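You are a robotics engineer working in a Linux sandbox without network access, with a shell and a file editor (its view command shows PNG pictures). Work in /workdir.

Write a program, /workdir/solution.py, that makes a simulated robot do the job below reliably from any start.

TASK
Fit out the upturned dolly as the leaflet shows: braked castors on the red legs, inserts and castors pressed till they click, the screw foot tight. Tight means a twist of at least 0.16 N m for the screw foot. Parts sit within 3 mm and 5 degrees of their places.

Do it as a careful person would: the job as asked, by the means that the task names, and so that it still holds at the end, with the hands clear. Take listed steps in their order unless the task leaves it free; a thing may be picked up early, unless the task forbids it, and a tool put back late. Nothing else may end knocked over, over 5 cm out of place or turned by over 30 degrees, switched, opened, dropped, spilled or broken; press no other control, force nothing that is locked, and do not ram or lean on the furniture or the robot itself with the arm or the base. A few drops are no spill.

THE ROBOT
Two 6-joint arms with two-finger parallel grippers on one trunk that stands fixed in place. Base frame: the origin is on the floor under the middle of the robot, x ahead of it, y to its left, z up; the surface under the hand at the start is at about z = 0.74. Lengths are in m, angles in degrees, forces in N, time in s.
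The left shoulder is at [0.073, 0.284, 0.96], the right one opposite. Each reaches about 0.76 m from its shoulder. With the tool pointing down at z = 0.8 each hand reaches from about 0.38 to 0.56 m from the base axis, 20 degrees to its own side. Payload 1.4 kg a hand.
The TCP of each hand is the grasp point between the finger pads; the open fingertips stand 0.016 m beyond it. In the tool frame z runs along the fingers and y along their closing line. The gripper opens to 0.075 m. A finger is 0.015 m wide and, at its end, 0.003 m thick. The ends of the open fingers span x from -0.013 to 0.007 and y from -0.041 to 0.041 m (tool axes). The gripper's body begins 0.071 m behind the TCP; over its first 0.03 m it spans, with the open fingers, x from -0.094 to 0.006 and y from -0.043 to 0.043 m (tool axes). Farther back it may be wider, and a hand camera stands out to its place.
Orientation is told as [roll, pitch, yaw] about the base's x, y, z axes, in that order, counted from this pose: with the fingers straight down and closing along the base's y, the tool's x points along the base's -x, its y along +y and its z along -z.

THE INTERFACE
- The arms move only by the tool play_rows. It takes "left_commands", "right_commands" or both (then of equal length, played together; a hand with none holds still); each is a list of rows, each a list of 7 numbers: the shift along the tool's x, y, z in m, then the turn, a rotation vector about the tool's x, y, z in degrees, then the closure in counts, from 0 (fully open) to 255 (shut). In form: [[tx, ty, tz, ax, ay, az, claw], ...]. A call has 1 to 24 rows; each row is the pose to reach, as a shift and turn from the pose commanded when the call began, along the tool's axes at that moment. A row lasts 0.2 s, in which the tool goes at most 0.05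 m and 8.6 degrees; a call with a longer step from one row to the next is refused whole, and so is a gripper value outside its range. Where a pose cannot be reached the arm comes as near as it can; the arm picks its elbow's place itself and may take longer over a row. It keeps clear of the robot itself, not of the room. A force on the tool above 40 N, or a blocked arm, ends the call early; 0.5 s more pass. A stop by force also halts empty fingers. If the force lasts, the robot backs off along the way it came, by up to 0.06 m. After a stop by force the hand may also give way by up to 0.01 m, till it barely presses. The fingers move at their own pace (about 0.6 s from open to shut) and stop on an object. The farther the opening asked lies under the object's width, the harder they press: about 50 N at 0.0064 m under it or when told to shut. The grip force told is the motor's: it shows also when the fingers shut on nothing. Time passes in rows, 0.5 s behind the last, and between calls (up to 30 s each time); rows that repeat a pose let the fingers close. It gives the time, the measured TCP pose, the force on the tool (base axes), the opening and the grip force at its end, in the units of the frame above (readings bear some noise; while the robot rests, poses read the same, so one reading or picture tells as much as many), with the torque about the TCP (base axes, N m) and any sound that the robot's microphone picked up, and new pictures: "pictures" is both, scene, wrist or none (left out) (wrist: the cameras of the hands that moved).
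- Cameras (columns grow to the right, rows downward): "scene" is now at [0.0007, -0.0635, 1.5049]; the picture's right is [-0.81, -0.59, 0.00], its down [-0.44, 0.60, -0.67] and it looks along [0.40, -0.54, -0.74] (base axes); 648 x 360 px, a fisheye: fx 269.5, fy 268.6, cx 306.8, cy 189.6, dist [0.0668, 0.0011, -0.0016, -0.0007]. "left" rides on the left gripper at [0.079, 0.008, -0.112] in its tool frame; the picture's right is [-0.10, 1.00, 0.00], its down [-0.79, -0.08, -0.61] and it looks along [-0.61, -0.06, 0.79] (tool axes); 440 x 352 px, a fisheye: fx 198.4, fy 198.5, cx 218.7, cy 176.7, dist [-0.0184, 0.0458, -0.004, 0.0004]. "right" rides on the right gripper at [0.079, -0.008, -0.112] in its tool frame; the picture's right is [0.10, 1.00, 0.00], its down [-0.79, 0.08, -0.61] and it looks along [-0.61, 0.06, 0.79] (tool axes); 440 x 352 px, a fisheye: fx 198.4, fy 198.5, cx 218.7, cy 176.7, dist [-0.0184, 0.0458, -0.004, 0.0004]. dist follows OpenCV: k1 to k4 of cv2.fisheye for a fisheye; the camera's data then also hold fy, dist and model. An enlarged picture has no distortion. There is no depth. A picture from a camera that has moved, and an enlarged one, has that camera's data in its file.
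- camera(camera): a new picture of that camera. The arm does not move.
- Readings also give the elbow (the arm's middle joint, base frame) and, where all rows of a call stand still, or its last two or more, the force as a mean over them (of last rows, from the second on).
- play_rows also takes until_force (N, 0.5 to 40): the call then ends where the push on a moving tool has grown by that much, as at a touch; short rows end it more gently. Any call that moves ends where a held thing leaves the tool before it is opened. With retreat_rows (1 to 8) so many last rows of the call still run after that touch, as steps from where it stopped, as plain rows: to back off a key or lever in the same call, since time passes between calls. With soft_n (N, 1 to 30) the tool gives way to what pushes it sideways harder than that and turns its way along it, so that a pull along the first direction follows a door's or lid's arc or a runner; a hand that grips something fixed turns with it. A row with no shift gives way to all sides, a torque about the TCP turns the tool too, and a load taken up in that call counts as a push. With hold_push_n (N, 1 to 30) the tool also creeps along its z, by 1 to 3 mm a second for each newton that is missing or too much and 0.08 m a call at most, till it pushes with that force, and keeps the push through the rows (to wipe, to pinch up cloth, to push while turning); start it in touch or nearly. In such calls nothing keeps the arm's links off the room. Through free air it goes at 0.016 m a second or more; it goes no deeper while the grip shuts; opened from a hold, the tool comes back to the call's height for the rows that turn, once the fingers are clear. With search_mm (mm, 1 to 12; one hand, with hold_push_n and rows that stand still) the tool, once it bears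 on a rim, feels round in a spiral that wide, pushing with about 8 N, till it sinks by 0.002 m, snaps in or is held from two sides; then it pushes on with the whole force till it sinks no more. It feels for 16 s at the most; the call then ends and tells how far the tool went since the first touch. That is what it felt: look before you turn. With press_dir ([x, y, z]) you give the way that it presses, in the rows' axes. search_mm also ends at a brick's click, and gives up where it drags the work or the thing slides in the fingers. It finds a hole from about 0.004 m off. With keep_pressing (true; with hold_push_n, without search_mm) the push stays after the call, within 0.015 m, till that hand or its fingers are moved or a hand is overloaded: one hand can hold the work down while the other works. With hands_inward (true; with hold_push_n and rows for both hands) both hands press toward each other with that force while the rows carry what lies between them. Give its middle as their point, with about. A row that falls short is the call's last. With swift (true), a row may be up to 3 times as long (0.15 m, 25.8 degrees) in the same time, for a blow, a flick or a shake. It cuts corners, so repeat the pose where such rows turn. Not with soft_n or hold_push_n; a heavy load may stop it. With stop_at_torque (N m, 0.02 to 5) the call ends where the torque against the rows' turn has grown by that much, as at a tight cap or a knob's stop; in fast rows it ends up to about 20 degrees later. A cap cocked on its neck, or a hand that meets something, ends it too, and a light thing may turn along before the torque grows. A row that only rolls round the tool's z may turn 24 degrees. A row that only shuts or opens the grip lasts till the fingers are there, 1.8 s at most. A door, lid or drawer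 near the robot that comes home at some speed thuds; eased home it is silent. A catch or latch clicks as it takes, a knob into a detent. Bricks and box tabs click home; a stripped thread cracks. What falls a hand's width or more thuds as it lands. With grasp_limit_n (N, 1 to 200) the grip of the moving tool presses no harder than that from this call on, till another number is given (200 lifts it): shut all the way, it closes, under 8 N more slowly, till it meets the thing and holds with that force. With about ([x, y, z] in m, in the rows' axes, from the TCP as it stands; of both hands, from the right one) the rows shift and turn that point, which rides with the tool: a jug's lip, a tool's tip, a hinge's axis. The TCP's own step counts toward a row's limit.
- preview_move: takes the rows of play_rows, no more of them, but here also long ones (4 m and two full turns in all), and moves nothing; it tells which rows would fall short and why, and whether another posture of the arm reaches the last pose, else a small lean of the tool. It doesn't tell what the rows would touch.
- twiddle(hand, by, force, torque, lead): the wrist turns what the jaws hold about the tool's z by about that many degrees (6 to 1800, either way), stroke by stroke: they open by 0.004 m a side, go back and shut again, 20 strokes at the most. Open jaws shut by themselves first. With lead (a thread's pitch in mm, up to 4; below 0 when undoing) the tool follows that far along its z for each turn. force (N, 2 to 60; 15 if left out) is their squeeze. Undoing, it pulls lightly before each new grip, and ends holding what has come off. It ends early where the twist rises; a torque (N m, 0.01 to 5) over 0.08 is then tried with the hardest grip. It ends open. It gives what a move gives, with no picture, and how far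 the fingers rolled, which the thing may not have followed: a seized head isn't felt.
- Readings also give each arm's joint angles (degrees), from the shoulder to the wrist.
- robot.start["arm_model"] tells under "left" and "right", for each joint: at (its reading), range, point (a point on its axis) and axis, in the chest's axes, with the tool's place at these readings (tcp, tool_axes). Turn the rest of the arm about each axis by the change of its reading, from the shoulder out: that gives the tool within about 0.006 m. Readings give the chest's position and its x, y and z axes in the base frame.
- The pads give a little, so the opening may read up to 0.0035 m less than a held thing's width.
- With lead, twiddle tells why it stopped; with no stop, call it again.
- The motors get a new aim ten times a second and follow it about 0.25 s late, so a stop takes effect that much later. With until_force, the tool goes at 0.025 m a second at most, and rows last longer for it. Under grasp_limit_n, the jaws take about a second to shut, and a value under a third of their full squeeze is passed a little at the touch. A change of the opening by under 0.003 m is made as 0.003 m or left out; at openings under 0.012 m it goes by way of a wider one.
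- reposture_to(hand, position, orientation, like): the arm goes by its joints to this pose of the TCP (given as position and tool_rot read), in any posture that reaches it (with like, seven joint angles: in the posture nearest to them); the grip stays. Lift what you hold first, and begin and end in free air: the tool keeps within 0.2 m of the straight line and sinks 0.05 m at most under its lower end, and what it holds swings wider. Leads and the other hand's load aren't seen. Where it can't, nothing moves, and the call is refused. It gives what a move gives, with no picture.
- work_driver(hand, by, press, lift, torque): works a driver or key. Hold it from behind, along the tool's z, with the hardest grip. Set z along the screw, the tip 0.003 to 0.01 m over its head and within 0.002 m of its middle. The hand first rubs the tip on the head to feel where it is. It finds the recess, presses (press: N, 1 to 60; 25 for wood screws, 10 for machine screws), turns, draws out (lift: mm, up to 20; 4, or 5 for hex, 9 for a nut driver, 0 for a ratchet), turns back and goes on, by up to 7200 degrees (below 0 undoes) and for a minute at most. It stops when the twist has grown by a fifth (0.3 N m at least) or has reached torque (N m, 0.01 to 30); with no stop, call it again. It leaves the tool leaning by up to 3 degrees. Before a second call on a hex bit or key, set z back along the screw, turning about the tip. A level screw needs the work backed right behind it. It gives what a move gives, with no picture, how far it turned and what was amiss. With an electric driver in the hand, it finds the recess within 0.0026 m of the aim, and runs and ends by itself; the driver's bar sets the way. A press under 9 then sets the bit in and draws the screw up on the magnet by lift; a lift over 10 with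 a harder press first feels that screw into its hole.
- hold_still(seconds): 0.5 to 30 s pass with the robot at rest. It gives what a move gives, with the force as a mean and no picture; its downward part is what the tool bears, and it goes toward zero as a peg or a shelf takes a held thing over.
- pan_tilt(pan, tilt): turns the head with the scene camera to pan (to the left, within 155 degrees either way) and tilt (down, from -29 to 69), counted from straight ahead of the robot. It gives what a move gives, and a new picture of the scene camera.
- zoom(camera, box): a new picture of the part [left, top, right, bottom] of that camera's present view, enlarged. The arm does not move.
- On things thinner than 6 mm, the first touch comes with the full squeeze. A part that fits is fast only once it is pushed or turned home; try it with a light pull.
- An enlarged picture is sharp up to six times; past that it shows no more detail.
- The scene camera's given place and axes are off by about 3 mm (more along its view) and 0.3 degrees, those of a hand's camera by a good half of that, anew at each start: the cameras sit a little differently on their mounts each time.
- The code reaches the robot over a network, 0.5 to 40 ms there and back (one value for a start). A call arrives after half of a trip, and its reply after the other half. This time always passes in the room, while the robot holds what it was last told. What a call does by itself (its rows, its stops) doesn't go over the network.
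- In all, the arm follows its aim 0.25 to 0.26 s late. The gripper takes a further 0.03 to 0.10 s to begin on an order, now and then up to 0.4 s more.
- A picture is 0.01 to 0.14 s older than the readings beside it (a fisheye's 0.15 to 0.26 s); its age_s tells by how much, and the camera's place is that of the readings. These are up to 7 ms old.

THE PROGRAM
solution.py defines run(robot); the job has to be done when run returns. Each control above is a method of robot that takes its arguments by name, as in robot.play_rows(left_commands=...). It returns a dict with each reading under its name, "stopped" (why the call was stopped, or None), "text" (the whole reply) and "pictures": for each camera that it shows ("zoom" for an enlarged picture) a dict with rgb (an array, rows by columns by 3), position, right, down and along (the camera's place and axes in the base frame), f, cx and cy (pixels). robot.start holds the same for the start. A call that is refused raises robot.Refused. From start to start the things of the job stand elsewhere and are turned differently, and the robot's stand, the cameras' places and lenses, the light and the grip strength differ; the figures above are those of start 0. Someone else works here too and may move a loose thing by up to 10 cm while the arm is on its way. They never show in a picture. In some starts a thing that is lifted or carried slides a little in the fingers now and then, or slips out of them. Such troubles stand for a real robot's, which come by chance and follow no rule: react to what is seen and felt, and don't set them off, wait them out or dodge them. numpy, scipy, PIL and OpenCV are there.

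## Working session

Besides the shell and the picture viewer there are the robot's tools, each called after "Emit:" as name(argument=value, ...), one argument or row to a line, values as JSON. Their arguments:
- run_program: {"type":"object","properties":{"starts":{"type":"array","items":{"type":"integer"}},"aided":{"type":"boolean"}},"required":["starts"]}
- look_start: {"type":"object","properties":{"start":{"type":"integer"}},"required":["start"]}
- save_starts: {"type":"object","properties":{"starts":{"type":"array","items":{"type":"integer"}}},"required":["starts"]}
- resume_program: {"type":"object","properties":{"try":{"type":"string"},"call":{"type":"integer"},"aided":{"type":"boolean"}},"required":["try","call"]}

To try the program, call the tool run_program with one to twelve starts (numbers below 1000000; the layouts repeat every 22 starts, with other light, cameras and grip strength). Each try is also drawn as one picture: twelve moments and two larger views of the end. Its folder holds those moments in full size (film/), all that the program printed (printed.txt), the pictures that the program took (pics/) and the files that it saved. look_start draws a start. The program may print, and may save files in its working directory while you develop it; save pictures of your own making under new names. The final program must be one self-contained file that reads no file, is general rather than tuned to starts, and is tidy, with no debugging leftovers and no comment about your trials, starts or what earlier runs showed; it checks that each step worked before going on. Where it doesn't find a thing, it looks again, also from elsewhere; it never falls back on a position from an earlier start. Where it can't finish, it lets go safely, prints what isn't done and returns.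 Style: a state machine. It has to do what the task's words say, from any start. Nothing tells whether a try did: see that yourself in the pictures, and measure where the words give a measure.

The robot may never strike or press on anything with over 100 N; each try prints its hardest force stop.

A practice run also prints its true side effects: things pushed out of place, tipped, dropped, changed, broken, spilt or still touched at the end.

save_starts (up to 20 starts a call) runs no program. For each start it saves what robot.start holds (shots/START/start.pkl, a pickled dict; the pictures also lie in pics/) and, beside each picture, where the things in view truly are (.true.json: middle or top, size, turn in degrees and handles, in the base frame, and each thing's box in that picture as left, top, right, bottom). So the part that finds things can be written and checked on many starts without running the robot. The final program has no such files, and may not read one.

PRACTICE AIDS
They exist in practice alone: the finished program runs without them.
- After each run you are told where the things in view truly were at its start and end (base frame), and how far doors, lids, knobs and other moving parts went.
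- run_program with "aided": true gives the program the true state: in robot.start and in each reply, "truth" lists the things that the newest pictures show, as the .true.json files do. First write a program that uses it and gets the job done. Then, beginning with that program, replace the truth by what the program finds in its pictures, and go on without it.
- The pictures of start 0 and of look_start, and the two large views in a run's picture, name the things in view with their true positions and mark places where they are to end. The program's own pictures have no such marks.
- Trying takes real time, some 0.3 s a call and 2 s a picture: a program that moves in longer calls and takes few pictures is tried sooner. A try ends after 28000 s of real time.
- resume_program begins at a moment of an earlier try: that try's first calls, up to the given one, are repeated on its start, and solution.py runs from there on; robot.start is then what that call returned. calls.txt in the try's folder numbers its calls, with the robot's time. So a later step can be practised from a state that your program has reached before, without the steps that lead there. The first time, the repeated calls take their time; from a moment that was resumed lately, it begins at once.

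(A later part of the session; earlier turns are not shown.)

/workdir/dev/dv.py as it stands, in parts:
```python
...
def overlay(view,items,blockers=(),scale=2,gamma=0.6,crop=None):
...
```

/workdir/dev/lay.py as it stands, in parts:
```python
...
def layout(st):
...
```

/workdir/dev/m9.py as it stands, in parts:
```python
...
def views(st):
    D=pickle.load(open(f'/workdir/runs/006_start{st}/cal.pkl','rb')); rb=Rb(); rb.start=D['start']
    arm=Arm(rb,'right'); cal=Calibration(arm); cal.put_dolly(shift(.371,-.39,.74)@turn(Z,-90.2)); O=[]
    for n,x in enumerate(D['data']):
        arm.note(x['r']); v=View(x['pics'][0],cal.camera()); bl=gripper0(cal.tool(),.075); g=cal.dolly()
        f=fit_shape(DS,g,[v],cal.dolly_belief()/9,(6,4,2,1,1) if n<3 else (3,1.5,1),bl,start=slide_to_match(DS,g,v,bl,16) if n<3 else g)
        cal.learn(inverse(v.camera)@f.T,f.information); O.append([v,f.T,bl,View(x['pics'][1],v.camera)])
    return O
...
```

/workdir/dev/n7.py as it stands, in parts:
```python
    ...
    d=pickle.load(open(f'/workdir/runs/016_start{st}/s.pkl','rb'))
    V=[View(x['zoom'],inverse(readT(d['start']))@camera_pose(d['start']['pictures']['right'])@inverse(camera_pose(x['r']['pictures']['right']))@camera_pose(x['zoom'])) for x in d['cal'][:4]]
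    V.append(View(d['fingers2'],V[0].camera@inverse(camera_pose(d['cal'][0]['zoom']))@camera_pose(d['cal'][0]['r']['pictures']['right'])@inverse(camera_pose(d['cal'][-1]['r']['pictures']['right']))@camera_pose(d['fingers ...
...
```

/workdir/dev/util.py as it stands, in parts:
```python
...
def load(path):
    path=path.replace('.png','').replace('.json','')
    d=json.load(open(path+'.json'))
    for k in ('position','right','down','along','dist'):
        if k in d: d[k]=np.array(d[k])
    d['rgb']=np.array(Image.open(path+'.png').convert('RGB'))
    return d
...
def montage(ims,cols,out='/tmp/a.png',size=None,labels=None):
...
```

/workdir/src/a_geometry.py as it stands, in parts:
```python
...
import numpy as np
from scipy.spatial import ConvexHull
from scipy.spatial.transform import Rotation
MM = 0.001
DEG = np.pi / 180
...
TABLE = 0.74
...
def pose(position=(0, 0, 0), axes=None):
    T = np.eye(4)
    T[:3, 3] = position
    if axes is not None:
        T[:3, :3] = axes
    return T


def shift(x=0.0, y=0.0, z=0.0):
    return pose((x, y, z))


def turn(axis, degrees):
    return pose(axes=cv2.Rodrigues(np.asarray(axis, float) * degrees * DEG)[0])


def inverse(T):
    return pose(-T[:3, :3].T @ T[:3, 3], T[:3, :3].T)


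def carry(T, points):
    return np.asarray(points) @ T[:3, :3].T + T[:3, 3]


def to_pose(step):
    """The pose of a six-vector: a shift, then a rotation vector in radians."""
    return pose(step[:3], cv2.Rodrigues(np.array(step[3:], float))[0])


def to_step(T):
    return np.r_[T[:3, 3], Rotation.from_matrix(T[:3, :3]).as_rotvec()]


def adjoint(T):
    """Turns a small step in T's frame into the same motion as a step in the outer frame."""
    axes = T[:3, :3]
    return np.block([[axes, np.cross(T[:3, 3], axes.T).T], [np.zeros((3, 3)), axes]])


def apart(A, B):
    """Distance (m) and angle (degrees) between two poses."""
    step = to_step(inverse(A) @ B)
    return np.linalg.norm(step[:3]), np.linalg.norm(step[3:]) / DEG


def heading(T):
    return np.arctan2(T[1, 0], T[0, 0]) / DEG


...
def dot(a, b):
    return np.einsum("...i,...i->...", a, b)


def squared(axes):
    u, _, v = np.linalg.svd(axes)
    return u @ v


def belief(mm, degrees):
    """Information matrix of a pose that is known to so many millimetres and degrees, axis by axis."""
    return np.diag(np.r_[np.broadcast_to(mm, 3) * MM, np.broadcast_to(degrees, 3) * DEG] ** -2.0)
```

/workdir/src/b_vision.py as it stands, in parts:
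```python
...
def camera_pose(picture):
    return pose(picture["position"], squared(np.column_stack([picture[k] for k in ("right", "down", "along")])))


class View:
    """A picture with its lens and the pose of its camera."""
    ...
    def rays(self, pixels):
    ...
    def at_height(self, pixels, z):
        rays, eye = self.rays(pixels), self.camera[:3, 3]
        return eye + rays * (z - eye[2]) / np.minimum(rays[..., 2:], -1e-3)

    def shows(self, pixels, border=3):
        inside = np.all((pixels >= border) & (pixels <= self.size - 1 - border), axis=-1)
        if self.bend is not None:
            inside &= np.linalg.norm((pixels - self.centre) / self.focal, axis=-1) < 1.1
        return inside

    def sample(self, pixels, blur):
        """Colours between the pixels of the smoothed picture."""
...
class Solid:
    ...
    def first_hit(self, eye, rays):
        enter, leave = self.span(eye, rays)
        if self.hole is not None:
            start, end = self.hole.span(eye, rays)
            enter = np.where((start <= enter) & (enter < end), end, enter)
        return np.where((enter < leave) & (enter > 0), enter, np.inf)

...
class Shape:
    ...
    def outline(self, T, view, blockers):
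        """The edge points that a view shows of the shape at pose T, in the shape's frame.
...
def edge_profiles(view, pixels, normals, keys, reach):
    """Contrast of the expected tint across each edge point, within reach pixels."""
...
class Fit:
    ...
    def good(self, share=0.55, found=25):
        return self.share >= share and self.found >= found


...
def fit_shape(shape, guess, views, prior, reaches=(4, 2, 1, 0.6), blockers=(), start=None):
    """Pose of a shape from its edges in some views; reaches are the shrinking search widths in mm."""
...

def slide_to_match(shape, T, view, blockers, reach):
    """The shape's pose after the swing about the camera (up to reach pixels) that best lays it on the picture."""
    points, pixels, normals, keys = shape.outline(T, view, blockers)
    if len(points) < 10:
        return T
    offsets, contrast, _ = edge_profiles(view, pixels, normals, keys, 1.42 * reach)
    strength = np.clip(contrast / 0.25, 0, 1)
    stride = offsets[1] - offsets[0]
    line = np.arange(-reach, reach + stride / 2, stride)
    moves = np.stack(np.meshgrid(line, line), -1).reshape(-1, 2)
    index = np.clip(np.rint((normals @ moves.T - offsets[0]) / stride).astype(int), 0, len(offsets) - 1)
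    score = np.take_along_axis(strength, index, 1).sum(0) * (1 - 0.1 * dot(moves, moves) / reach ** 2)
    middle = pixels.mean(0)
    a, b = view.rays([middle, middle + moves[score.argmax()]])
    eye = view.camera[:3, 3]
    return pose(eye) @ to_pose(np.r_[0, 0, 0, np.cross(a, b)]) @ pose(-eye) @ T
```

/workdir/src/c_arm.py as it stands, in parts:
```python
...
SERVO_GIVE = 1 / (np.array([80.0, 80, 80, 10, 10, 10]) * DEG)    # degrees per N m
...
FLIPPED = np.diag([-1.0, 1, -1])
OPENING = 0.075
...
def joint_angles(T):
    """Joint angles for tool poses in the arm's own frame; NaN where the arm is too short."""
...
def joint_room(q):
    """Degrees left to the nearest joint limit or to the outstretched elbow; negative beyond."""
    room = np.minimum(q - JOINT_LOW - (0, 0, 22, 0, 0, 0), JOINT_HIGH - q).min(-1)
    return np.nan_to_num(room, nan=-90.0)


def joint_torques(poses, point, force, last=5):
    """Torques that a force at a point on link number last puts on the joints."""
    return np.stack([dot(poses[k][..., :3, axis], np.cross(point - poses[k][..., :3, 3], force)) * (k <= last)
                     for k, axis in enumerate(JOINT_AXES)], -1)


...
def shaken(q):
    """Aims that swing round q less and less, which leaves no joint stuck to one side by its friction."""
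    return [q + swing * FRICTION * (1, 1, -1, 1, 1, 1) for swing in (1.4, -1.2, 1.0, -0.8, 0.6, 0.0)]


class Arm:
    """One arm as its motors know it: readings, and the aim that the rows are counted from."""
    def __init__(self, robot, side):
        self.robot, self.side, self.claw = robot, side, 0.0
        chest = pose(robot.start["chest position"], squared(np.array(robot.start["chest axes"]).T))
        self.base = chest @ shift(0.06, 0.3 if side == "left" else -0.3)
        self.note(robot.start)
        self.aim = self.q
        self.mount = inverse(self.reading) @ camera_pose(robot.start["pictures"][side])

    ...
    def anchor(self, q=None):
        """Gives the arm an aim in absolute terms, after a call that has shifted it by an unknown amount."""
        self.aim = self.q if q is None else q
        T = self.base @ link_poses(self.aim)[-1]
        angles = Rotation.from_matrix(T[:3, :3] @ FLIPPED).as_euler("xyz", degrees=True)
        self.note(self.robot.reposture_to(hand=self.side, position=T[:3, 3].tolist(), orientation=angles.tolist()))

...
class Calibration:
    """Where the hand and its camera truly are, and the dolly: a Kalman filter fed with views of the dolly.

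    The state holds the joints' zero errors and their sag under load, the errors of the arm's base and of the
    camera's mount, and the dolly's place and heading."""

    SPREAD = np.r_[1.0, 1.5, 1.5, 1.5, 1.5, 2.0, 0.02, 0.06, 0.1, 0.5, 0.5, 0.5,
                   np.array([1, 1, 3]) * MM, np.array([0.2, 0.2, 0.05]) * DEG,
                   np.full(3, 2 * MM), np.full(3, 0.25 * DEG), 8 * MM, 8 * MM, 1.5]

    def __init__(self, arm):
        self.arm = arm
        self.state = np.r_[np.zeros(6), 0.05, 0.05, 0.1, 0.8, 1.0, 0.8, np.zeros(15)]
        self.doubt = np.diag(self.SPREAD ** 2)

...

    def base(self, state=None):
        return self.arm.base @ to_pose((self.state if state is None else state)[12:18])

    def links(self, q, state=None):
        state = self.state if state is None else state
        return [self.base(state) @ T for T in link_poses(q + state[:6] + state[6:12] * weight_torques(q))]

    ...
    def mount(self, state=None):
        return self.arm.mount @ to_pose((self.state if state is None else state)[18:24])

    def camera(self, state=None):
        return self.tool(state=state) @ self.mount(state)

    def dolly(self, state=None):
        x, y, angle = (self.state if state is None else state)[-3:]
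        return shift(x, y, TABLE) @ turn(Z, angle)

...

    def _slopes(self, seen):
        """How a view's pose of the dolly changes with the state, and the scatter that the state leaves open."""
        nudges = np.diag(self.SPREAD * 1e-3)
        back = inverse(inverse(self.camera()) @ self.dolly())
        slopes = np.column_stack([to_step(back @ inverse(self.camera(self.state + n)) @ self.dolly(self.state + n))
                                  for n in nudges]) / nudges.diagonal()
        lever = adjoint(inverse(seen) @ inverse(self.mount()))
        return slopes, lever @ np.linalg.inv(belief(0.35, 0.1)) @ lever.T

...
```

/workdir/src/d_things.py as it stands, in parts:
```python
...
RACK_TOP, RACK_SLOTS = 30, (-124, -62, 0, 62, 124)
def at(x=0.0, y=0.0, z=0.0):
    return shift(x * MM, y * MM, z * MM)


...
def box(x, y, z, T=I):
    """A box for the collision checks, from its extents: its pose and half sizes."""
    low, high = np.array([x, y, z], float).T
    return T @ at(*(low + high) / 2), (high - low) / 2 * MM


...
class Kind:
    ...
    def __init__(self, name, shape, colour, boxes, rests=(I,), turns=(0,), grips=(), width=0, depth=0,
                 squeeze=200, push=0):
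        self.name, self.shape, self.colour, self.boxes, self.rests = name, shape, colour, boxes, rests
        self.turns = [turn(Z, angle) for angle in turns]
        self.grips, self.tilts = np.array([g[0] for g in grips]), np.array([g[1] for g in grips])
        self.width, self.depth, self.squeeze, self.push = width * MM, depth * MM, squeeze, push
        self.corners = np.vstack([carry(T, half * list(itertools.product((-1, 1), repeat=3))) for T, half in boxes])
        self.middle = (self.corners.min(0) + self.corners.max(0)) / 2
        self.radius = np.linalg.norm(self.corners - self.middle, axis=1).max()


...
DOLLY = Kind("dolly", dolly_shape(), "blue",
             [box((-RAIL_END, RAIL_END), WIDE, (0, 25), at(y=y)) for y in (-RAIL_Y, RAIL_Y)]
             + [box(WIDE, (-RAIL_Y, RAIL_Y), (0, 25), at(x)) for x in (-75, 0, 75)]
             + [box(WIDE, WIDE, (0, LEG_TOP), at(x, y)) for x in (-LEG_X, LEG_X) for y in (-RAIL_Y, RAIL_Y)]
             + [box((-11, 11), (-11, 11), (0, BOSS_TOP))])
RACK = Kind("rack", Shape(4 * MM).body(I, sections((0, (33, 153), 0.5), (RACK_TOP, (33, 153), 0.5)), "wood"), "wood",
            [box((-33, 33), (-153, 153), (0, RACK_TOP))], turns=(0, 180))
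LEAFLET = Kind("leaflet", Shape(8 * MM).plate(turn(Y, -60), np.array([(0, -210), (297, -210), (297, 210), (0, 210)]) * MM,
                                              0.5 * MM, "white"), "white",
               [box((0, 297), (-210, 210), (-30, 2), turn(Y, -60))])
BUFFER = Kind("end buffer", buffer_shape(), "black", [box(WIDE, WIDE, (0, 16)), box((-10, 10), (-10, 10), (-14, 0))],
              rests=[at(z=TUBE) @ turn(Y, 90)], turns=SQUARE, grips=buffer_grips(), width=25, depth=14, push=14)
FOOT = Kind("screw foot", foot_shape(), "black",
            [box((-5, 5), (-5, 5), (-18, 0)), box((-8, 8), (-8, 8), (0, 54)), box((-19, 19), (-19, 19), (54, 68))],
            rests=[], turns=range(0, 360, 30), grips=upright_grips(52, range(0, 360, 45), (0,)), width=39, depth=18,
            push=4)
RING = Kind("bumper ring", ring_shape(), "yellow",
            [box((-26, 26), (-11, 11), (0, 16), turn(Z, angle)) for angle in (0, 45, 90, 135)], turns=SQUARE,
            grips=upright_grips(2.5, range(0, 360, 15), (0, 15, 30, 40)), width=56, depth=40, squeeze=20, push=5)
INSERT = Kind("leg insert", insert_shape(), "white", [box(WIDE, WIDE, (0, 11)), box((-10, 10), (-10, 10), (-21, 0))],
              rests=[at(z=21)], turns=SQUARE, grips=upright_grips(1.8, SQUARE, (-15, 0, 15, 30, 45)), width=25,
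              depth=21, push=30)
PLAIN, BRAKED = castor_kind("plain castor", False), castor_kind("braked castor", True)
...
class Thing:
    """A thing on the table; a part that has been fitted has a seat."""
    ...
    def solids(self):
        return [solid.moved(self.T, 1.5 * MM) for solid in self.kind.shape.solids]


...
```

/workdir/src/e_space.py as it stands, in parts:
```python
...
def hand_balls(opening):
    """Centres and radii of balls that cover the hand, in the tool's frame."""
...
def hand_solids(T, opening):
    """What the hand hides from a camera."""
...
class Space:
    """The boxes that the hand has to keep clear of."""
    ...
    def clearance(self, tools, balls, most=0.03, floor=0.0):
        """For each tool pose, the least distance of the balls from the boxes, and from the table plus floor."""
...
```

```bash
cd /workdir; python - <<'E'
import re
s=open('src/b_vision.py').read()
i=s.index('def slide_to_match')
s=s[:i]+'''def slide_to_match(shape, T, view, blockers, reach, slack=0.0):
    """The swing about the camera (up to reach mm at the shape) that best lays the shape on the picture.

    Gives how well it then matches, with edges counted up to slack mm away, and the swung pose."""
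    points, pixels, normals, keys = shape.outline(T, view, blockers)
    if len(points) < 10:
        return 0.0, T
    middle, eye = pixels.mean(0), view.camera[:3, 3]
    scale = MM / np.linalg.norm(np.diff(view.rays([middle, middle + 0.707]), axis=0))
    scale /= np.linalg.norm(carry(T, points.mean(0)) - eye)
    reach *= scale
    offsets, contrast, _ = edge_profiles(view, pixels, normals, keys, 1.42 * reach)
    stride = offsets[1] - offsets[0]
    strength = maximum_filter1d(np.clip(contrast / 0.3, 0, 1), 1 + 2 * int(slack * scale / stride), axis=1)
    line = np.linspace(-reach, reach, min(2 * int(reach / stride) + 1, 41))
    moves = np.stack(np.meshgrid(line, line), -1).reshape(-1, 2)
    index = np.clip(np.rint((normals @ moves.T - offsets[0]) / stride).astype(int), 0, len(offsets) - 1)
    score = np.take_along_axis(strength, index, 1).sum(0) * (1 - 0.05 * dot(moves, moves) / reach ** 2)
    a, b = view.rays([middle, middle + moves[score.argmax()]])
    return score.max() / (len(points) + 10), pose(eye) @ to_pose(np.r_[0, 0, 0, np.cross(a, b)]) @ pose(-eye) @ T
'''
open('src/b_vision.py','w').write(s)
s=open('src/a_geometry.py').read()
s=s.replace('from scipy.spatial import ConvexHull','from scipy.ndimage import maximum_filter, maximum_filter1d\nfrom scipy.spatial import ConvexHull')
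open('src/a_geometry.py','w').write(s)
E
cat > src/f_find.py <<'E'


# ---------------------------------------------------------------- finding things

CELL = 0.003
GROUND = np.stack(np.meshgrid(np.arange(0.12, 0.85, CELL), np.arange(-0.95, 0.25, CELL), TABLE), -1)[:, :, 0]

# Tests on the logarithms of red, green and blue, taken against the table's.
COLOURS = {"blue": lambda r, g, b: b - r > 0.75,
           "yellow": lambda r, g, b: (g - b > 0.55) & (g > -0.5),
           "black": lambda r, g, b: (r < -0.75) & (g < -0.55) & (b - r < 0.75),
           "white": lambda r, g, b: (b > 0.3) & (g > 0.1),
           "grey": lambda r, g, b: (b - r > 0.28) & (b - r < 0.75) & (g > -0.7) & (g < 0.2),
           "wood": lambda r, g, b: (r - b > 0.12) & (g < -0.15) & (r - g < 0.5)}


def hidden(view, points, blockers):
    eye = view.camera[:3, 3]
    return np.any([solid.first_hit(eye, points - eye) < 1.2 for solid in blockers] + [np.zeros(len(points))], axis=0)


def colour_spots(kind, view, height, blockers):
    """Places at that height where a patch of the kind's colour and size lies in plain sight, the likeliest first."""
    bare = GROUND[::6, ::6].reshape(-1, 3)
    bare = bare[view.shows(view.pixels(bare)) & (np.abs(bare[:, :2] - (0.4, -0.38)) < (0.2, 0.45)).all(1)]
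    bare = bare[~hidden(view, bare, blockers)]
    if len(bare) < 20:
        return []
    table = np.median(np.log(view.sample(view.pixels(bare)[None], 1.0)[0] + 6), axis=0)
    points = GROUND + Z * (height - TABLE)
    pixels = view.pixels(points)
    mask = COLOURS[kind.colour](*np.moveaxis(np.log(view.sample(pixels, 1.0) + 6) - table, -1, 0)) & view.shows(pixels)
    mask[mask] = ~hidden(view, points[mask], blockers)
    size = 0.45 * min(kind.radius, 0.16) / CELL
    inner, outer = (cv2.GaussianBlur(mask.astype(np.float32), (0, 0), size * k) for k in (1, 2))
    worth = inner - outer
    peaks = (worth == maximum_filter(worth, int(3 * size))) & (worth > 0.04)
    return points[peaks][np.argsort(-worth[peaks])]


def lying_belief(T, across, height, tilt, spin):
    """Information on the pose T of a thing that lies on the table, in the thing's own axes."""
    axes = np.kron(np.eye(2), T[:3, :3])
    return axes.T @ belief((across, across, height), (tilt, tilt, spin)) @ axes


def poses_about(kind, place):
    """The ways a thing of that kind can lie with its middle over a place."""
    step = 15 if kind.radius < 0.1 else 6
    poses = []
    for rest in kind.rests:
        period = 360 // len(kind.turns) if abs(rest[2, 2]) > 0.99 else 360
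        middle = carry(rest, kind.middle)
        poses += [shift(place[0], place[1], TABLE) @ turn(Z, yaw) @ shift(-middle[0], -middle[1]) @ rest
                  for yaw in range(0, period, step)]
    return poses


def locate(kind, guesses, view, blockers, reach):
    """The best fit of a thing that lies within reach mm of one of the guessed poses, or None."""
    slack = kind.radius / MM * (7 if kind.radius < 0.1 else 3) * DEG
    eye, slid = view.camera[:3, 3], []
    for T in guesses:
        score, swung = slide_to_match(kind.shape, T, view, blockers, reach, slack / 2)
        before, after = carry(T, kind.middle), carry(swung, kind.middle)
        slid.append((score, pose(eye + (after - eye) * (before[2] - eye[2]) / (after[2] - eye[2]) - before) @ T))
    slid.sort(key=lambda entry: -entry[0])
    reaches = [r for r in (16, 10, 6, 4) if r < 2 * slack] + [3, 2, 1.2, 0.8]
    fits = [fit_shape(kind.shape, T, [view], lying_belief(T, reach, 1.5, 0.3, 15), reaches, blockers)
            for score, T in slid[:4] if score > max(0.25, 0.8 * slid[0][0])]
    best = max(fits, key=lambda fit: fit.share * min(fit.found, 60), default=None)
    return best if best is not None and best.good(kind.likeness) else None


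def search(kind, view, blockers, count):
    """Up to count things of a kind that lie on the table and are not among the blockers."""
    found = []
    for place in colour_spots(kind, view, TABLE + carry(kind.rests[0], kind.middle)[2], blockers)[:count + 5]:
        others = list(blockers) + [solid for thing in found for solid in thing.solids()]
        if len(found) < count and not hidden(view, place[None], others[len(blockers):])[0]:
            fit = locate(kind, poses_about(kind, place), view, others, min(0.55 * kind.radius / MM, 70))
            if fit is not None:
                found.append(Thing(kind, fit.T))
                found[-1].fit = fit
    return found
E
sed -i 's/squeeze=200, push=0):/squeeze=200, push=0, likeness=0.55):/; s/self.width, self.depth, self.squeeze, self.push = width \* MM, depth \* MM, squeeze, push/&\n        self.likeness = likeness/' src/d_things.py
cd dev; cat > n8.py <<'E'
from lay import *
ims=[]
for st in range(12):
    d=pickle.load(open(f'/workdir/runs/016_start{st}/s.pkl','rb')); V=[View(p) for p in d['scene']]; L=layout(st); t0=time.time()
    W=[]; out=[]
    def bl(): return [s for t in W for s in t.solids()]
    for k,vs,n in ((DOLLY,[2],1),(LEAFLET,[0],1),(RACK,[3],1),(RING,[3],4),(INSERT,[1],4),(BUFFER,[1],4)):
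        k.likeness=.3
        F=search(k,V[vs[0]],bl(),n); W+=F; o=[]
        for f in F:
            c=[t for t in L if t.kind is k]
            if c:
                t=min(c,key=lambda t:np.linalg.norm(t.middle()-f.middle())); a=min(apart(t.T@s,f.T)[1] for s in k.turns)
                o.append('%.2f/%d/%d'%(f.fit.share,np.linalg.norm(t.middle()-f.middle())*1e3,a))
            else: o.append('%.2f %s %d'%(f.fit.share,f.T[:2,3].round(3),heading(f.T)))
        out.append(k.name[-6:]+' '+' '.join(o))
    print(st,'%.0fs'%(time.time()-t0),' | '.join(out))
E
python n8.py
```

```text
0 7s dolly 0.84/5/0 | eaflet 0.73 [ 0.541 -0.478] 6 | rack 0.47/9/0 | r ring 0.96/9/0 0.89/7/0 0.93/7/0 0.92/6/0 | insert 0.88/2/2 0.76/2/2 0.86/2/1 0.92/2/0 | buffer 0.96/1/0 0.98/2/0 0.34/124/29 0.94/2/0
1 6s dolly 0.85/4/0 | eaflet 0.71 [ 0.562 -0.445] -8 | rack 0.57/3/0 | r ring 0.96/3/0 0.93/3/0 0.91/3/0 0.97/4/0 | insert 0.92/4/0 0.85/3/0 0.88/3/3 0.30/179/38 | buffer 0.84/3/1 0.98/2/1 0.89/3/1 0.30/145/174
2 6s dolly 0.85/6/0 | eaflet 0.87 [ 0.546 -0.483] 13 | rack 0.46/7/0 | r ring 0.93/6/0 0.93/6/0 0.94/6/0 0.98/6/0 | insert 0.85/6/3 0.80/7/3 0.80/6/3 0.94/7/0 | buffer 0.99/6/0 0.95/6/0 0.91/6/0 0.35/165/167
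3 5s dolly 0.85/2/0 | eaflet 0.71 [ 0.565 -0.484] 0 | rack 0.47/5/0 | r ring 0.91/4/0 0.89/3/0 0.95/3/0 0.96/3/0 | insert 0.80/1/0 0.86/2/2 0.94/1/0 0.83/1/0 | buffer 0.99/0/0 0.91/0/0 0.68/1/174 0.43/158/70
4 6s dolly 0.85/3/0 | eaflet 0.71 [ 0.561 -0.447] 1 | rack 0.41/6/0 | r ring 0.96/4/0 0.91/4/0 0.93/4/0 0.98/3/0 | insert 0.84/3/3 0.78/3/0 0.82/2/3 0.81/2/0 | buffer 0.89/3/1 1.00/3/0 0.90/3/1 0.33/136/147
5 6s dolly 0.86/5/0 | eaflet 0.71 [ 0.592 -0.433] -1 | rack 0.54/5/0 | r ring 0.95/5/0 0.93/5/0 0.86/5/0 0.94/5/0 | insert 0.84/5/1 0.80/5/3 0.84/5/3 0.94/5/1 | buffer 0.98/4/1 0.98/4/0 0.87/4/0 0.86/4/1
6 6s dolly 0.86/7/0 | eaflet 1.00 [ 0.565 -0.501] -11 | rack 0.55/8/0 | r ring 0.94/5/0 0.94/4/0 0.90/4/0 0.96/4/0 | insert 0.71/9/5 0.77/10/6 0.74/8/2 0.70/6/2 | buffer 0.88/12/2 0.92/10/1 0.87/11/2 0.37/237/134
7 6s dolly 0.86/6/0 | eaflet 0.34 [ 0.717 -0.678] 59 | rack 0.57/8/0 | r ring 0.92/5/0 0.89/6/0 0.83/5/0 0.89/5/0 | insert 0.72/7/6 0.77/8/3 0.72/7/1 0.80/8/3 | buffer 0.97/7/2 0.87/9/1 0.85/9/2 0.30/58/120
8 6s dolly 0.84/1/0 | eaflet 0.73 [ 0.58  -0.506] 10 | rack 0.49/4/0 | r ring 0.90/2/0 0.83/3/0 0.86/3/0 0.86/2/0 | insert 0.74/2/2 0.67/2/1 0.67/2/2 0.65/3/1 | buffer 0.87/2/1 0.99/2/0 0.88/2/1 0.33/123/97
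9 7s dolly 0.86/10/0 | eaflet 0.70 [ 0.546 -0.539] 9 | rack 0.42/10/0 | r ring 0.98/12/0 0.95/9/0 0.94/10/0 0.95/9/0 | insert 0.96/17/0 0.94/17/1 0.97/15/0 0.81/14/0 | buffer 0.99/13/0 0.98/17/0 0.94/15/0 0.52/149/87
10 7s dolly 0.85/9/0 | eaflet 0.71 [ 0.588 -0.505] 3 | rack 0.42/9/0 | r ring 0.97/3/0 0.96/5/0 0.95/5/0 0.98/6/0 | insert 0.92/5/2 0.95/6/1 0.86/5/0 0.70/6/0 | buffer 0.92/3/0 1.00/5/0 0.32/86/99 0.34/184/154
11 8s dolly 0.86/7/0 | eaflet 0.33 [ 0.724 -0.65 ] 63 | rack 0.54/11/0 | r ring 0.95/6/0 0.87/5/0 0.90/6/0 0.88/7/0 | insert 0.78/8/3 0.86/7/4 0.75/8/1 0.33/156/27 | buffer 0.91/10/1 0.97/9/0 0.56/36/169 0.39/172/164
```

```bash
cd /workdir/dev; rm -f /tmp/a.png; python -c "
from lay import *
ims=[]
for st in (7,11,0):
    d=pickle.load(open(f'/workdir/runs/016_start{st}/s.pkl','rb')); v=View(d['scene'][0])
    S=colour_spots(LEAFLET,v,.868,[]); print(S[:3])
    LEAFLET.likeness=.1; f=locate(LEAFLET,poses_about(LEAFLET,S[0]),v,[],70); print(f.share,f.T[:3,3],heading(f.T))
    ims.append(overlay(v,[(LEAFLET.shape,f.T)],scale=2,gamma=1,crop=(180,0,400,200)))
montage(ims,3)
"
```

```text
[[ 0.612 -0.284  0.868]
 [ 0.849 -0.593  0.868]
 [ 0.642 -0.458  0.868]]
0.7865168539325843 [ 0.5862 -0.3824  0.7417] -4.4528643544967546
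[[ 0.597 -0.278  0.868]
 [ 0.654 -0.44   0.868]
 [ 0.849 -0.542  0.868]]
0.8033707865168539 [ 0.589  -0.3836  0.7421] 5.212617701421297
[[ 0.558 -0.368  0.868]
 [ 0.849 -0.68   0.868]]
0.7359550561797753 [ 0.5416 -0.4778  0.7419] 6.287513326670511
```

View /tmp/a.png

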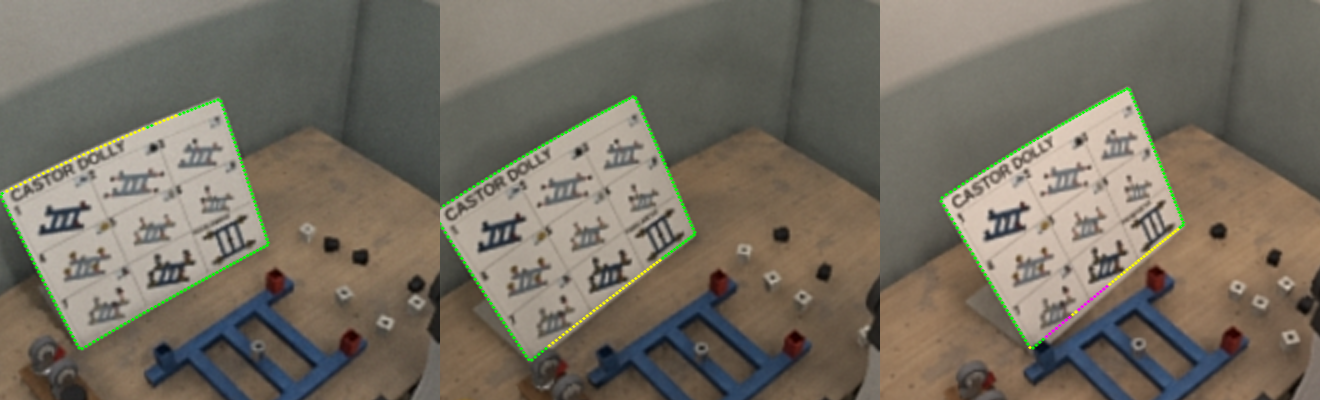

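```bash
cd /workdir; python - <<'E'
s=open('src/f_find.py').read()
s=s.replace("size = 0.45 * min(kind.radius, 0.16) / CELL","size = 0.45 * kind.radius / CELL")
s=s.replace("""(0, 0), size * k) for k in (1, 2))""","""(0, 0), size * k, borderType=cv2.BORDER_CONSTANT)
                    for k in (1, 2))""")
s=s.replace("""        before, after = carry(T, kind.middle), carry(swung, kind.middle)
        slid.append((score, pose(eye + (after - eye) * (before[2] - eye[2]) / (after[2] - eye[2]) - before) @ T))
""","""        before, after = carry(T, kind.middle), carry(swung, kind.middle)
        slid.append((score, pose(view.at_height(view.pixels(after), before[2]) - before) @ T))
""")
s=s.replace("    eye, slid = view.camera[:3, 3], []\n","    slid = []\n")
s=s.replace("lying_belief(T, reach, 1.5, 0.3, 15), reaches, blockers)","lying_belief(T, reach, 0.8 * slack, 0.1 * slack, 15), reaches, blockers)")
s=s.replace("""                found.append(Thing(kind, fit.T))
""","""                origin = view.at_height(view.pixels(fit.T[:3, 3]), TABLE + kind.rests[0][2, 3])
                found.append(Thing(kind, pose(origin, fit.T[:3, :3])))
""")
open('src/f_find.py','w').write(s)
E
cd dev; sed -i 's/k.likeness=.3/k.likeness=.35 if k is RACK else .55/; s/for st in range(12)/for st in (0,2,6,7,9,11)/' n8.py; python n8.py | cut -c1-150
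```

```text
0 8s dolly 0.84/3/0 | eaflet 0.99 [ 0.532 -0.478] 8 | rack 0.47/9/0 | r ring 0.96/9/0 0.89/7/0 0.93/7/0 0.91/7/0 | insert 0.87/2/1 0.77/2/1 0.92/2/0 0
2 7s dolly 0.85/6/0 | eaflet 1.00 [ 0.543 -0.485] 14 | rack 0.47/5/0 | r ring 0.93/7/0 0.94/7/0 0.93/6/0 0.99/6/0 | insert 0.88/5/2 0.81/6/3 0.83/6/3 
6 8s dolly 0.86/6/0 | eaflet 1.00 [ 0.566 -0.502] -10 | rack 0.56/7/0 | r ring 0.96/6/0 0.97/5/0 0.92/4/0 0.96/3/0 | insert 0.73/11/4 0.78/11/6 0.81/8
7 7s dolly 0.85/5/0 | eaflet 1.00 [ 0.588 -0.384] -3 | rack 0.57/8/0 | r ring 0.94/3/0 0.91/4/0 0.85/3/0 0.89/4/0 | insert 0.73/7/6 0.78/9/3 0.72/8/1 
9 7s dolly 0.86/12/0 | eaflet 1.00 [ 0.55  -0.544] 10 | rack 0.43/8/0 | r ring 0.98/12/0 0.95/9/0 0.94/10/0 0.95/9/0 | insert 0.97/16/0 0.94/16/1 0.97
11 7s dolly 0.85/8/0 | eaflet 0.98 [ 0.584 -0.385] 7 | rack 0.53/10/0 | r ring 0.97/7/0 0.89/6/0 0.91/6/0 0.92/7/0 | insert 0.80/9/3 0.88/8/3 0.76/9/0
```

```bash
cd /workdir; python - <<'E'
s=open('src/c_arm.py').read()
i=s.index('    SPREAD = np.r_'); j=s.index('    def base(self')
s=s[:i]+'''    SPREAD = np.r_[0.7, 0.6, 0.6, 2.5, 2.0, 2.5, 0.02, 0.05, 0.1, 0.4, 0.4, 0.4,
                   np.array([12, 8, 5]) * MM, np.array([0.2, 0.3, 0.05]) * DEG,
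                   np.full(3, 0.6 * MM), np.full(3, 0.2 * DEG), 5 * MM, 5 * MM, 0.4]

    def __init__(self, arm):
        self.arm = arm
        self.state = np.r_[np.zeros(6), 0.05, 0.04, 0.1, 0.8, 1.2, 0.8, np.zeros(15)]
        self.doubt = np.diag(self.SPREAD ** 2)

    def put_dolly(self, T, mm=5.0, degrees=0.4):
        self.state[-3:] = T[0, 3], T[1, 3], heading(T)
        self.doubt[-3:], self.doubt[:, -3:] = 0, 0
        self.doubt[-3:, -3:] = np.diag([mm * MM, mm * MM, degrees]) ** 2

'''+s[j:]
i=s.index('    def _slopes')
s=s[:i]+'''    def _slopes(self, state):
        """How a view's pose of the dolly changes with the state, and the scatter that the state leaves open."""
        nudges = np.diag(self.SPREAD * 1e-3)
        back = inverse(self.dolly(state)) @ self.camera(state)
        slopes = np.column_stack([to_step(back @ inverse(self.camera(state + n)) @ self.dolly(state + n))
                                  for n in nudges]) / nudges.diagonal()
        lever = adjoint(back @ inverse(self.mount()))
        return slopes, lever @ np.linalg.inv(belief(0.4, 0.12)) @ lever.T

    def dolly_belief(self):
        slopes, scatter = self._slopes(self.state)
        return np.linalg.inv(slopes @ self.doubt @ slopes.T + scatter)

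    def learn(self, seen, information):
        """Takes in the dolly's pose as seen from the camera now."""
        state = self.state
        for _ in range(3):
            slopes, scatter = self._slopes(state)
            scatter = scatter + np.linalg.inv(information / 4 + belief(50, 20))
            gain = self.doubt @ slopes.T @ np.linalg.inv(slopes @ self.doubt @ slopes.T + scatter)
            miss = to_step(inverse(self.dolly(state)) @ self.camera(state) @ seen)
            state = self.state + gain @ (miss + slopes @ (state - self.state))
        self.state, self.doubt = state, self.doubt - gain @ slopes @ self.doubt
'''
s=s.replace('''        chest = pose(robot.start["chest position"], squared(np.array(robot.start["chest axes"]).T))
        self.base = chest @''','''        self.chest = pose(robot.start["chest position"], squared(np.array(robot.start["chest axes"]).T))
        self.base = self.chest @''')
open('src/c_arm.py','w').write(s)
s=open('src/d_things.py').read()
s=s.replace('[box((-33, 33), (-153, 153), (0, RACK_TOP))], turns=(0, 180))','[box((-33, 33), (-153, 153), (0, RACK_TOP))], turns=(0, 180), likeness=0.33)')
open('src/d_things.py','w').write(s)
s=open('src/f_find.py').read()
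s=s.replace("                found[-1].fit = fit\n","")
s+='''

def search_rack(rack, view, blockers):
    """The castors and the foot that stand in the rack's holes."""
    found = []
    for y in RACK_SLOTS:
        slot = rack.T @ at(0, y, RACK_TOP)
        fits = [(locate(kind, [slot @ turn(Z, yaw) for yaw in yaws], view, blockers, 8), kind)
                for kind, yaws in ((PLAIN, range(0, 360, 15)), (FOOT, (0,)))]
        fits = [(fit.share, fit.T, kind) for fit, kind in fits if fit is not None]
        if fits:
            _, T, kind = max(fits, key=lambda entry: entry[0])
            found.append(Thing(BRAKED if kind is PLAIN and has_pedal(T, view) else kind, T))
    return found


def has_pedal(T, view):
    points = carry(T, np.array(list(itertools.product((36, 40, 44), (-8, -4, 0, 4, 8), (17,)))) * MM)
    red, green, _ = np.log(view.sample(view.pixels(points)[None], 0.6)[0] + 6).T
    return np.sum(red - green > 0.6) >= 3
'''
open('src/f_find.py','w').write(s)
E
cd dev; cat > n9.py <<'E'
from lay import *
for st in range(12):
    d=pickle.load(open(f'/workdir/runs/016_start{st}/s.pkl','rb')); V=[View(p) for p in d['scene']]; L=layout(st); t0=time.time()
    R=search(RACK,V[3],[],1)[0]; PLAIN.likeness=FOOT.likeness=.3
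    F=search_rack(R,V[3],R.solids()); o=[]
    for f in F:
        t=min(L,key=lambda t:np.linalg.norm(t.middle()-f.middle())); g=fit_shape(f.kind.shape,f.T,[V[3]],belief(1,1),(.8,),R.solids())
        o.append('%s%s %.2f/%d/%d'%(f.kind.name[0],'' if t.kind is f.kind else '!!',g.share,np.linalg.norm(t.middle()-f.middle())*1e3,apart(t.T,f.T)[1]))
    print(st,'%.0fs'%(time.time()-t0),*o)
E
python n9.py
```

```text
0 1s b 0.69/5/0 p 0.70/6/0 s 0.73/5/82 b 0.80/5/0 p 0.78/5/0
1 1s b 0.70/3/0 p 0.75/3/0 s 0.75/1/93 b 0.83/6/0 p 0.89/7/0
2 1s b 0.74/6/0 p 0.80/6/0 s 0.87/6/96 b 0.83/6/0 p 0.83/6/0
3 1s b 0.65/2/0 p 0.71/3/0 s 0.90/4/95 b 0.85/3/0 p 0.80/2/0
4 1s b 0.74/5/0 p 0.78/7/0 s 0.89/4/93 b 0.84/6/0 p 0.84/5/0
5 2s b 0.74/5/0 p 0.77/5/0 s 0.80/5/87 b 0.83/6/0 p 0.86/5/0
6 2s b 0.73/6/0 p 0.84/7/0 s 0.79/4/99 b 0.81/6/0 p 0.79/6/0
7 1s b 0.71/6/0 p 0.68/5/0 s 0.70/4/92 b 0.74/7/0 p 0.82/8/0
8 2s b 0.73/2/0 p 0.73/3/0 s 0.69/0/90 b 0.86/5/0 p 0.88/5/0
9 2s b 0.65/10/0 p 0.70/10/0 s 0.89/10/92 b 0.75/9/0 p 0.78/9/0
10 2s b 0.70/8/0 p 0.70/6/0 s 0.71/3/84 b 0.78/6/0 p 0.82/7/0
11 1s b 0.73/6/0 p 0.74/7/0 s 0.89/6/90 b 0.79/6/0 p 0.87/7/0
```

```bash
cd /workdir; cat > src/g_hand.py <<'E'


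# ---------------------------------------------------------------- the working hand

MARGIN = 0.014    # room kept round the hand on its way


class Trouble(Exception):
    """A step did not go as it should."""


def eased(a, b):
    """Joint aims from a to b that start and end gently."""
    count = int(np.abs((b - a) * (1.4, 1.4, 1.2, 1, 1, 1)).max() / 5.2) + 2
    return list(a + (b - a) * (1 - np.cos(np.linspace(0, np.pi, count + 1)[1:, None])) / 2)


def line_between(A, B, step):
    """Poses on the straight way from A to B, at most step metres and 6 degrees apart."""
    move = to_step(inverse(A) @ B)
    count = int(max(np.linalg.norm(move[:3]) / step, np.linalg.norm(move[3:]) / DEG / 6)) + 1
    return np.array([A @ to_pose(move * k / count) for k in range(1, count + 1)])


def zoom_on(robot, name, picture, camera, point, radius):
    """An enlarged picture of a ball in space, from a camera at a pose whose lens is that of the picture."""
    view = View(picture, camera)
    distance = np.linalg.norm(point - camera[:3, 3])
    half = min(max(view.focal[0] * np.arctan(radius / distance), 37), view.size.min() / 2)
    middle = np.clip(view.pixels(np.asarray(point)), half, view.size - half)
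    return robot.zoom(camera=name, box=[int(v) for v in np.r_[middle - half, middle + half]])["pictures"]["zoom"]


def load_balls(kind, hold):
    """Points over a held part, in the tool's frame."""
    grid = np.array(list(itertools.product((-1, 0, 1), repeat=3)))
    points = carry(hold, np.vstack([carry(T, half * grid) for T, half in kind.boxes]))
    return np.pad(points, ((0, 0), (0, 1)))


class Hand:
    """The right hand with its camera, moved by where it truly is."""

    def __init__(self, robot):
        self.robot, self.arm = robot, Arm(robot, "right")
        self.model = Calibration(self.arm)
        self.part = self.hold = None    # what it holds, and that part's pose in the tool's frame
        self.chance = np.random.default_rng(0)

    def tool(self):
        return self.model.tool()

    def solids(self):
        return hand_solids(self.tool(), self.arm.width)

    def balls(self):
        balls = hand_balls(round(self.arm.width, 3))
        return balls if self.part is None else np.r_[balls, load_balls(self.part.kind, self.hold)]

    def zoom(self, point, radius):
        camera = self.model.camera()
        return View(zoom_on(self.robot, "right", self.robot.start["pictures"]["right"], camera, point, radius), camera)

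    def wide_view(self):
        return View(self.robot.camera(camera="right")["pictures"]["right"], self.model.camera())

    def room(self, poses):
        return joint_room(self.model.joints(poses))

    def joints(self, poses):
        q = self.model.joints(poses)
        if np.min(joint_room(q)) < 0.5:
            raise Trouble("a pose is out of reach")
        return q

    def play(self, aims, **options):
        reply = self.arm.play(aims, **options)
        if reply["stopped"]:
            self.arm.anchor()
            raise Trouble(f"the arm was stopped ({reply['stopped']})")
        return reply

    def fingers(self, opening, limit=200):
        self.arm.claw = float(255 * (1 - min(opening, OPENING) / OPENING))
        self.play([self.arm.aim] * (4 if limit == 200 else 7), grasp_limit_n=limit)

    def glide(self, T, step=0.01, settle=False):
        """Moves the tool along a straight line."""
        aims = list(self.joints(line_between(self.model.tool(self.arm.aim), T, step)))
        self.play(aims + (shaken(aims[-1]) if settle else []))

    def leaning(self, T, point, force):
        """The aim at which the tool, held at pose T, presses at a point with that force."""
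        q = self.joints(T)
        return q + SERVO_GIVE * joint_torques(self.model.links(q), point, force)

    def route(self, goal, space):
        """Corners of a way through joint space to the goal that keeps clear of everything, or None."""
        start, balls = self.arm.aim, self.balls()
        ends = self.model.tool(np.array([start, goal]))
        end_room = space.clearance(ends, balls)
        for attempt in range(400):
            lifts = self.chance.normal(0, (0.3, 1, 0.7, 0.7, 0.2, 0.5), (2, 6)) * min(attempt / 3 + 4, 22)
            lifts[:, 1] = -np.abs(lifts[:, 1])
            corners = ([start, goal] if attempt == 0 else [start, (start + goal) / 2 + lifts[0], goal] if attempt % 3 == 1
                       else [start, start + lifts[0], goal + lifts[1], goal])
            path = np.vstack([np.linspace(a, b, int(np.abs(b - a).max() / 1.5) + 2) for a, b in zip(corners, corners[1:])])
            if joint_room(path).min() < min(2, joint_room(start)):
                continue
            tools = self.model.tool(path)
            gone = np.linalg.norm(tools[:, None, :3, 3] - ends[:, :3, 3], axis=-1)
            if np.all(space.clearance(tools, balls) >= np.minimum((end_room + 0.25 * gone).min(1) - MM, MARGIN)):
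                return corners
        return None

    def travel(self, goal, space, settle=False):
        """Takes the hand to a pose, or to joint angles, round whatever stands in the way."""
        corners = self.route(self.joints(goal) if goal.ndim == 2 else goal, space)
        if corners is None:
            raise Trouble("no free way for the hand")
        aims = [q for a, b in zip(corners, corners[1:]) for q in eased(a, b)]
        self.play(aims + (shaken(aims[-1]) if settle else aims[-1:]))

    def find_fingers(self, views):
        """Corrects the camera's given place on the hand by where the open fingers show in (camera in hand) views."""
        lever = adjoint(self.arm.mount)
        prior = np.linalg.inv(lever @ np.linalg.inv(belief(2.0, 0.15)) @ lever.T)
        fit = fit_shape(FINGERS, I, views, prior, (5, 3, 2, 1, 0.7))
        if fit.good(0.45, 60):
            self.arm.mount = inverse(fit.T) @ self.arm.mount
        return fit
E
cat > dev/h2.py <<'E'

import pickle,time
np.set_printoptions(precision=2, suppress=True, linewidth=170)
U6=np.r_[[1e3]*3,[1/DEG]*3]
def down(x,y,z,yaw,tilt=0,roll=0): return shift(x,y,z)@turn(Z,yaw)@turn(Y,-tilt)@turn(X,roll)@pose(axes=FLIPPED)
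def sounds(r): return [l for l in r['text'].split('\n') if not l.startswith(('time','left','right','chest','head'))]
class Dev:
    def __init__(s,robot):
        s.robot=robot; s.hand=H=Hand(robot); s.things=[]
        L=Arm(robot,'left'); L.anchor(); L.play(eased(L.aim,joint_angles(inverse(L.base)@down(.3,.38,.97,0))))
        H.arm.anchor(); H.play(eased(H.arm.aim,np.array([-110,-20,85,70,0,0.])))
        p=robot.pan_tilt(pan=-42,tilt=58)['pictures']['scene']; V=[View(p)]+[View(zoom_on(robot,'scene',p,camera_pose(p),np.array([.42,y,.76]),.27)) for y in(-.68,-.38,-.06)]
        for k,i,n in ((DOLLY,2,1),(LEAFLET,0,1),(RACK,3,1)): s.things+=search(k,V[i],s.solids(),n)
        s.dolly=s.things[0]; s.things+=search_rack(s.things[2],V[3],s.solids())
        for k,i,n in ((RING,3,4),(INSERT,1,4),(BUFFER,1,4)): s.things+=search(k,V[i],s.solids(),n)
        print('found',''.join(t.kind.name[0] for t in s.things))
        H.model.put_dolly(s.dolly.T)
        for n,a in enumerate(((0,-30,190,90,0),(-30,0,170,10,5),(70,30,160,100,20),(40,0,170,170,0,8),(-20,30,150,60,10,-10))):
            H.travel(s.dolly.T@down(a[0]*MM,a[1]*MM,a[2]*MM,*a[3:]),s.space())
            v=H.zoom(carry(H.tool(),(0.02,0,.1)),.17)
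            if n==0:
                f=H.find_fingers([View({**s.last(v)},inverse(H.tool())@v.camera)]) if False else None
            s.learn(v,n<2)
    def solids(s,but=()): return [x for t in s.things if t not in but for x in t.solids()]
    def space(s,but=()): return Space([t for t in s.things if t not in but],s.hand.arm.chest)
    def learn(s,v,wide=False):
        H=s.hand; g=H.model.dolly(); bl=H.solids()+s.solids([s.dolly]); tool=H.tool(); C=H.model.camera()
        f=fit_shape(DOLLY.shape,g,[v],H.model.dolly_belief()/9,(8,5,3,2,1,.6) if wide else (3,1.5,1,.6),bl,start=slide_to_match(DOLLY.shape,g,v,bl,25,3)[1] if wide else g)
        print(' dolly',f.found,round(f.share,2),to_step(inverse(tool)@f.T@inverse(g)@tool)*U6)
        if f.good(.5): H.model.learn(inverse(C)@f.T,f.information); s.dolly.T=H.model.dolly()
        return f.T@inverse(C)@H.model.camera() if False else H.model.camera()@inverse(C)@f.T
E
python - <<'E'
import re
s=open('/workdir/src/g_hand.py').read()
s=s.replace('''        camera = self.model.camera()
        return View(zoom_on(self.robot, "right", self.robot.start["pictures"]["right"], camera, point, radius), camera)
''','''        lens = self.robot.start["pictures"]["right"]
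        picture = zoom_on(self.robot, "right", lens, self.model.camera(), point, radius)
        return View(picture, self.model.camera())
''')
open('/workdir/src/g_hand.py','w').write(s)
E
cd dev; python -c "
from dv import *
d=pickle.load(open('/workdir/runs/016_start3/s.pkl','rb')); x=d['cal'][0]; print(to_step(inverse(camera_pose(x['r']['pictures']['right']))@camera_pose(x['zoom'])), x['zoom']['cx'],x['zoom']['cy'],x['zoom']['f'],d['scene'][1]['cx'],d['scene'][1]['cy'])"
```

```text
[0. 0. 0. 0. 0. 0.] 216.6 345.9 265.2 64.0 593.9
```

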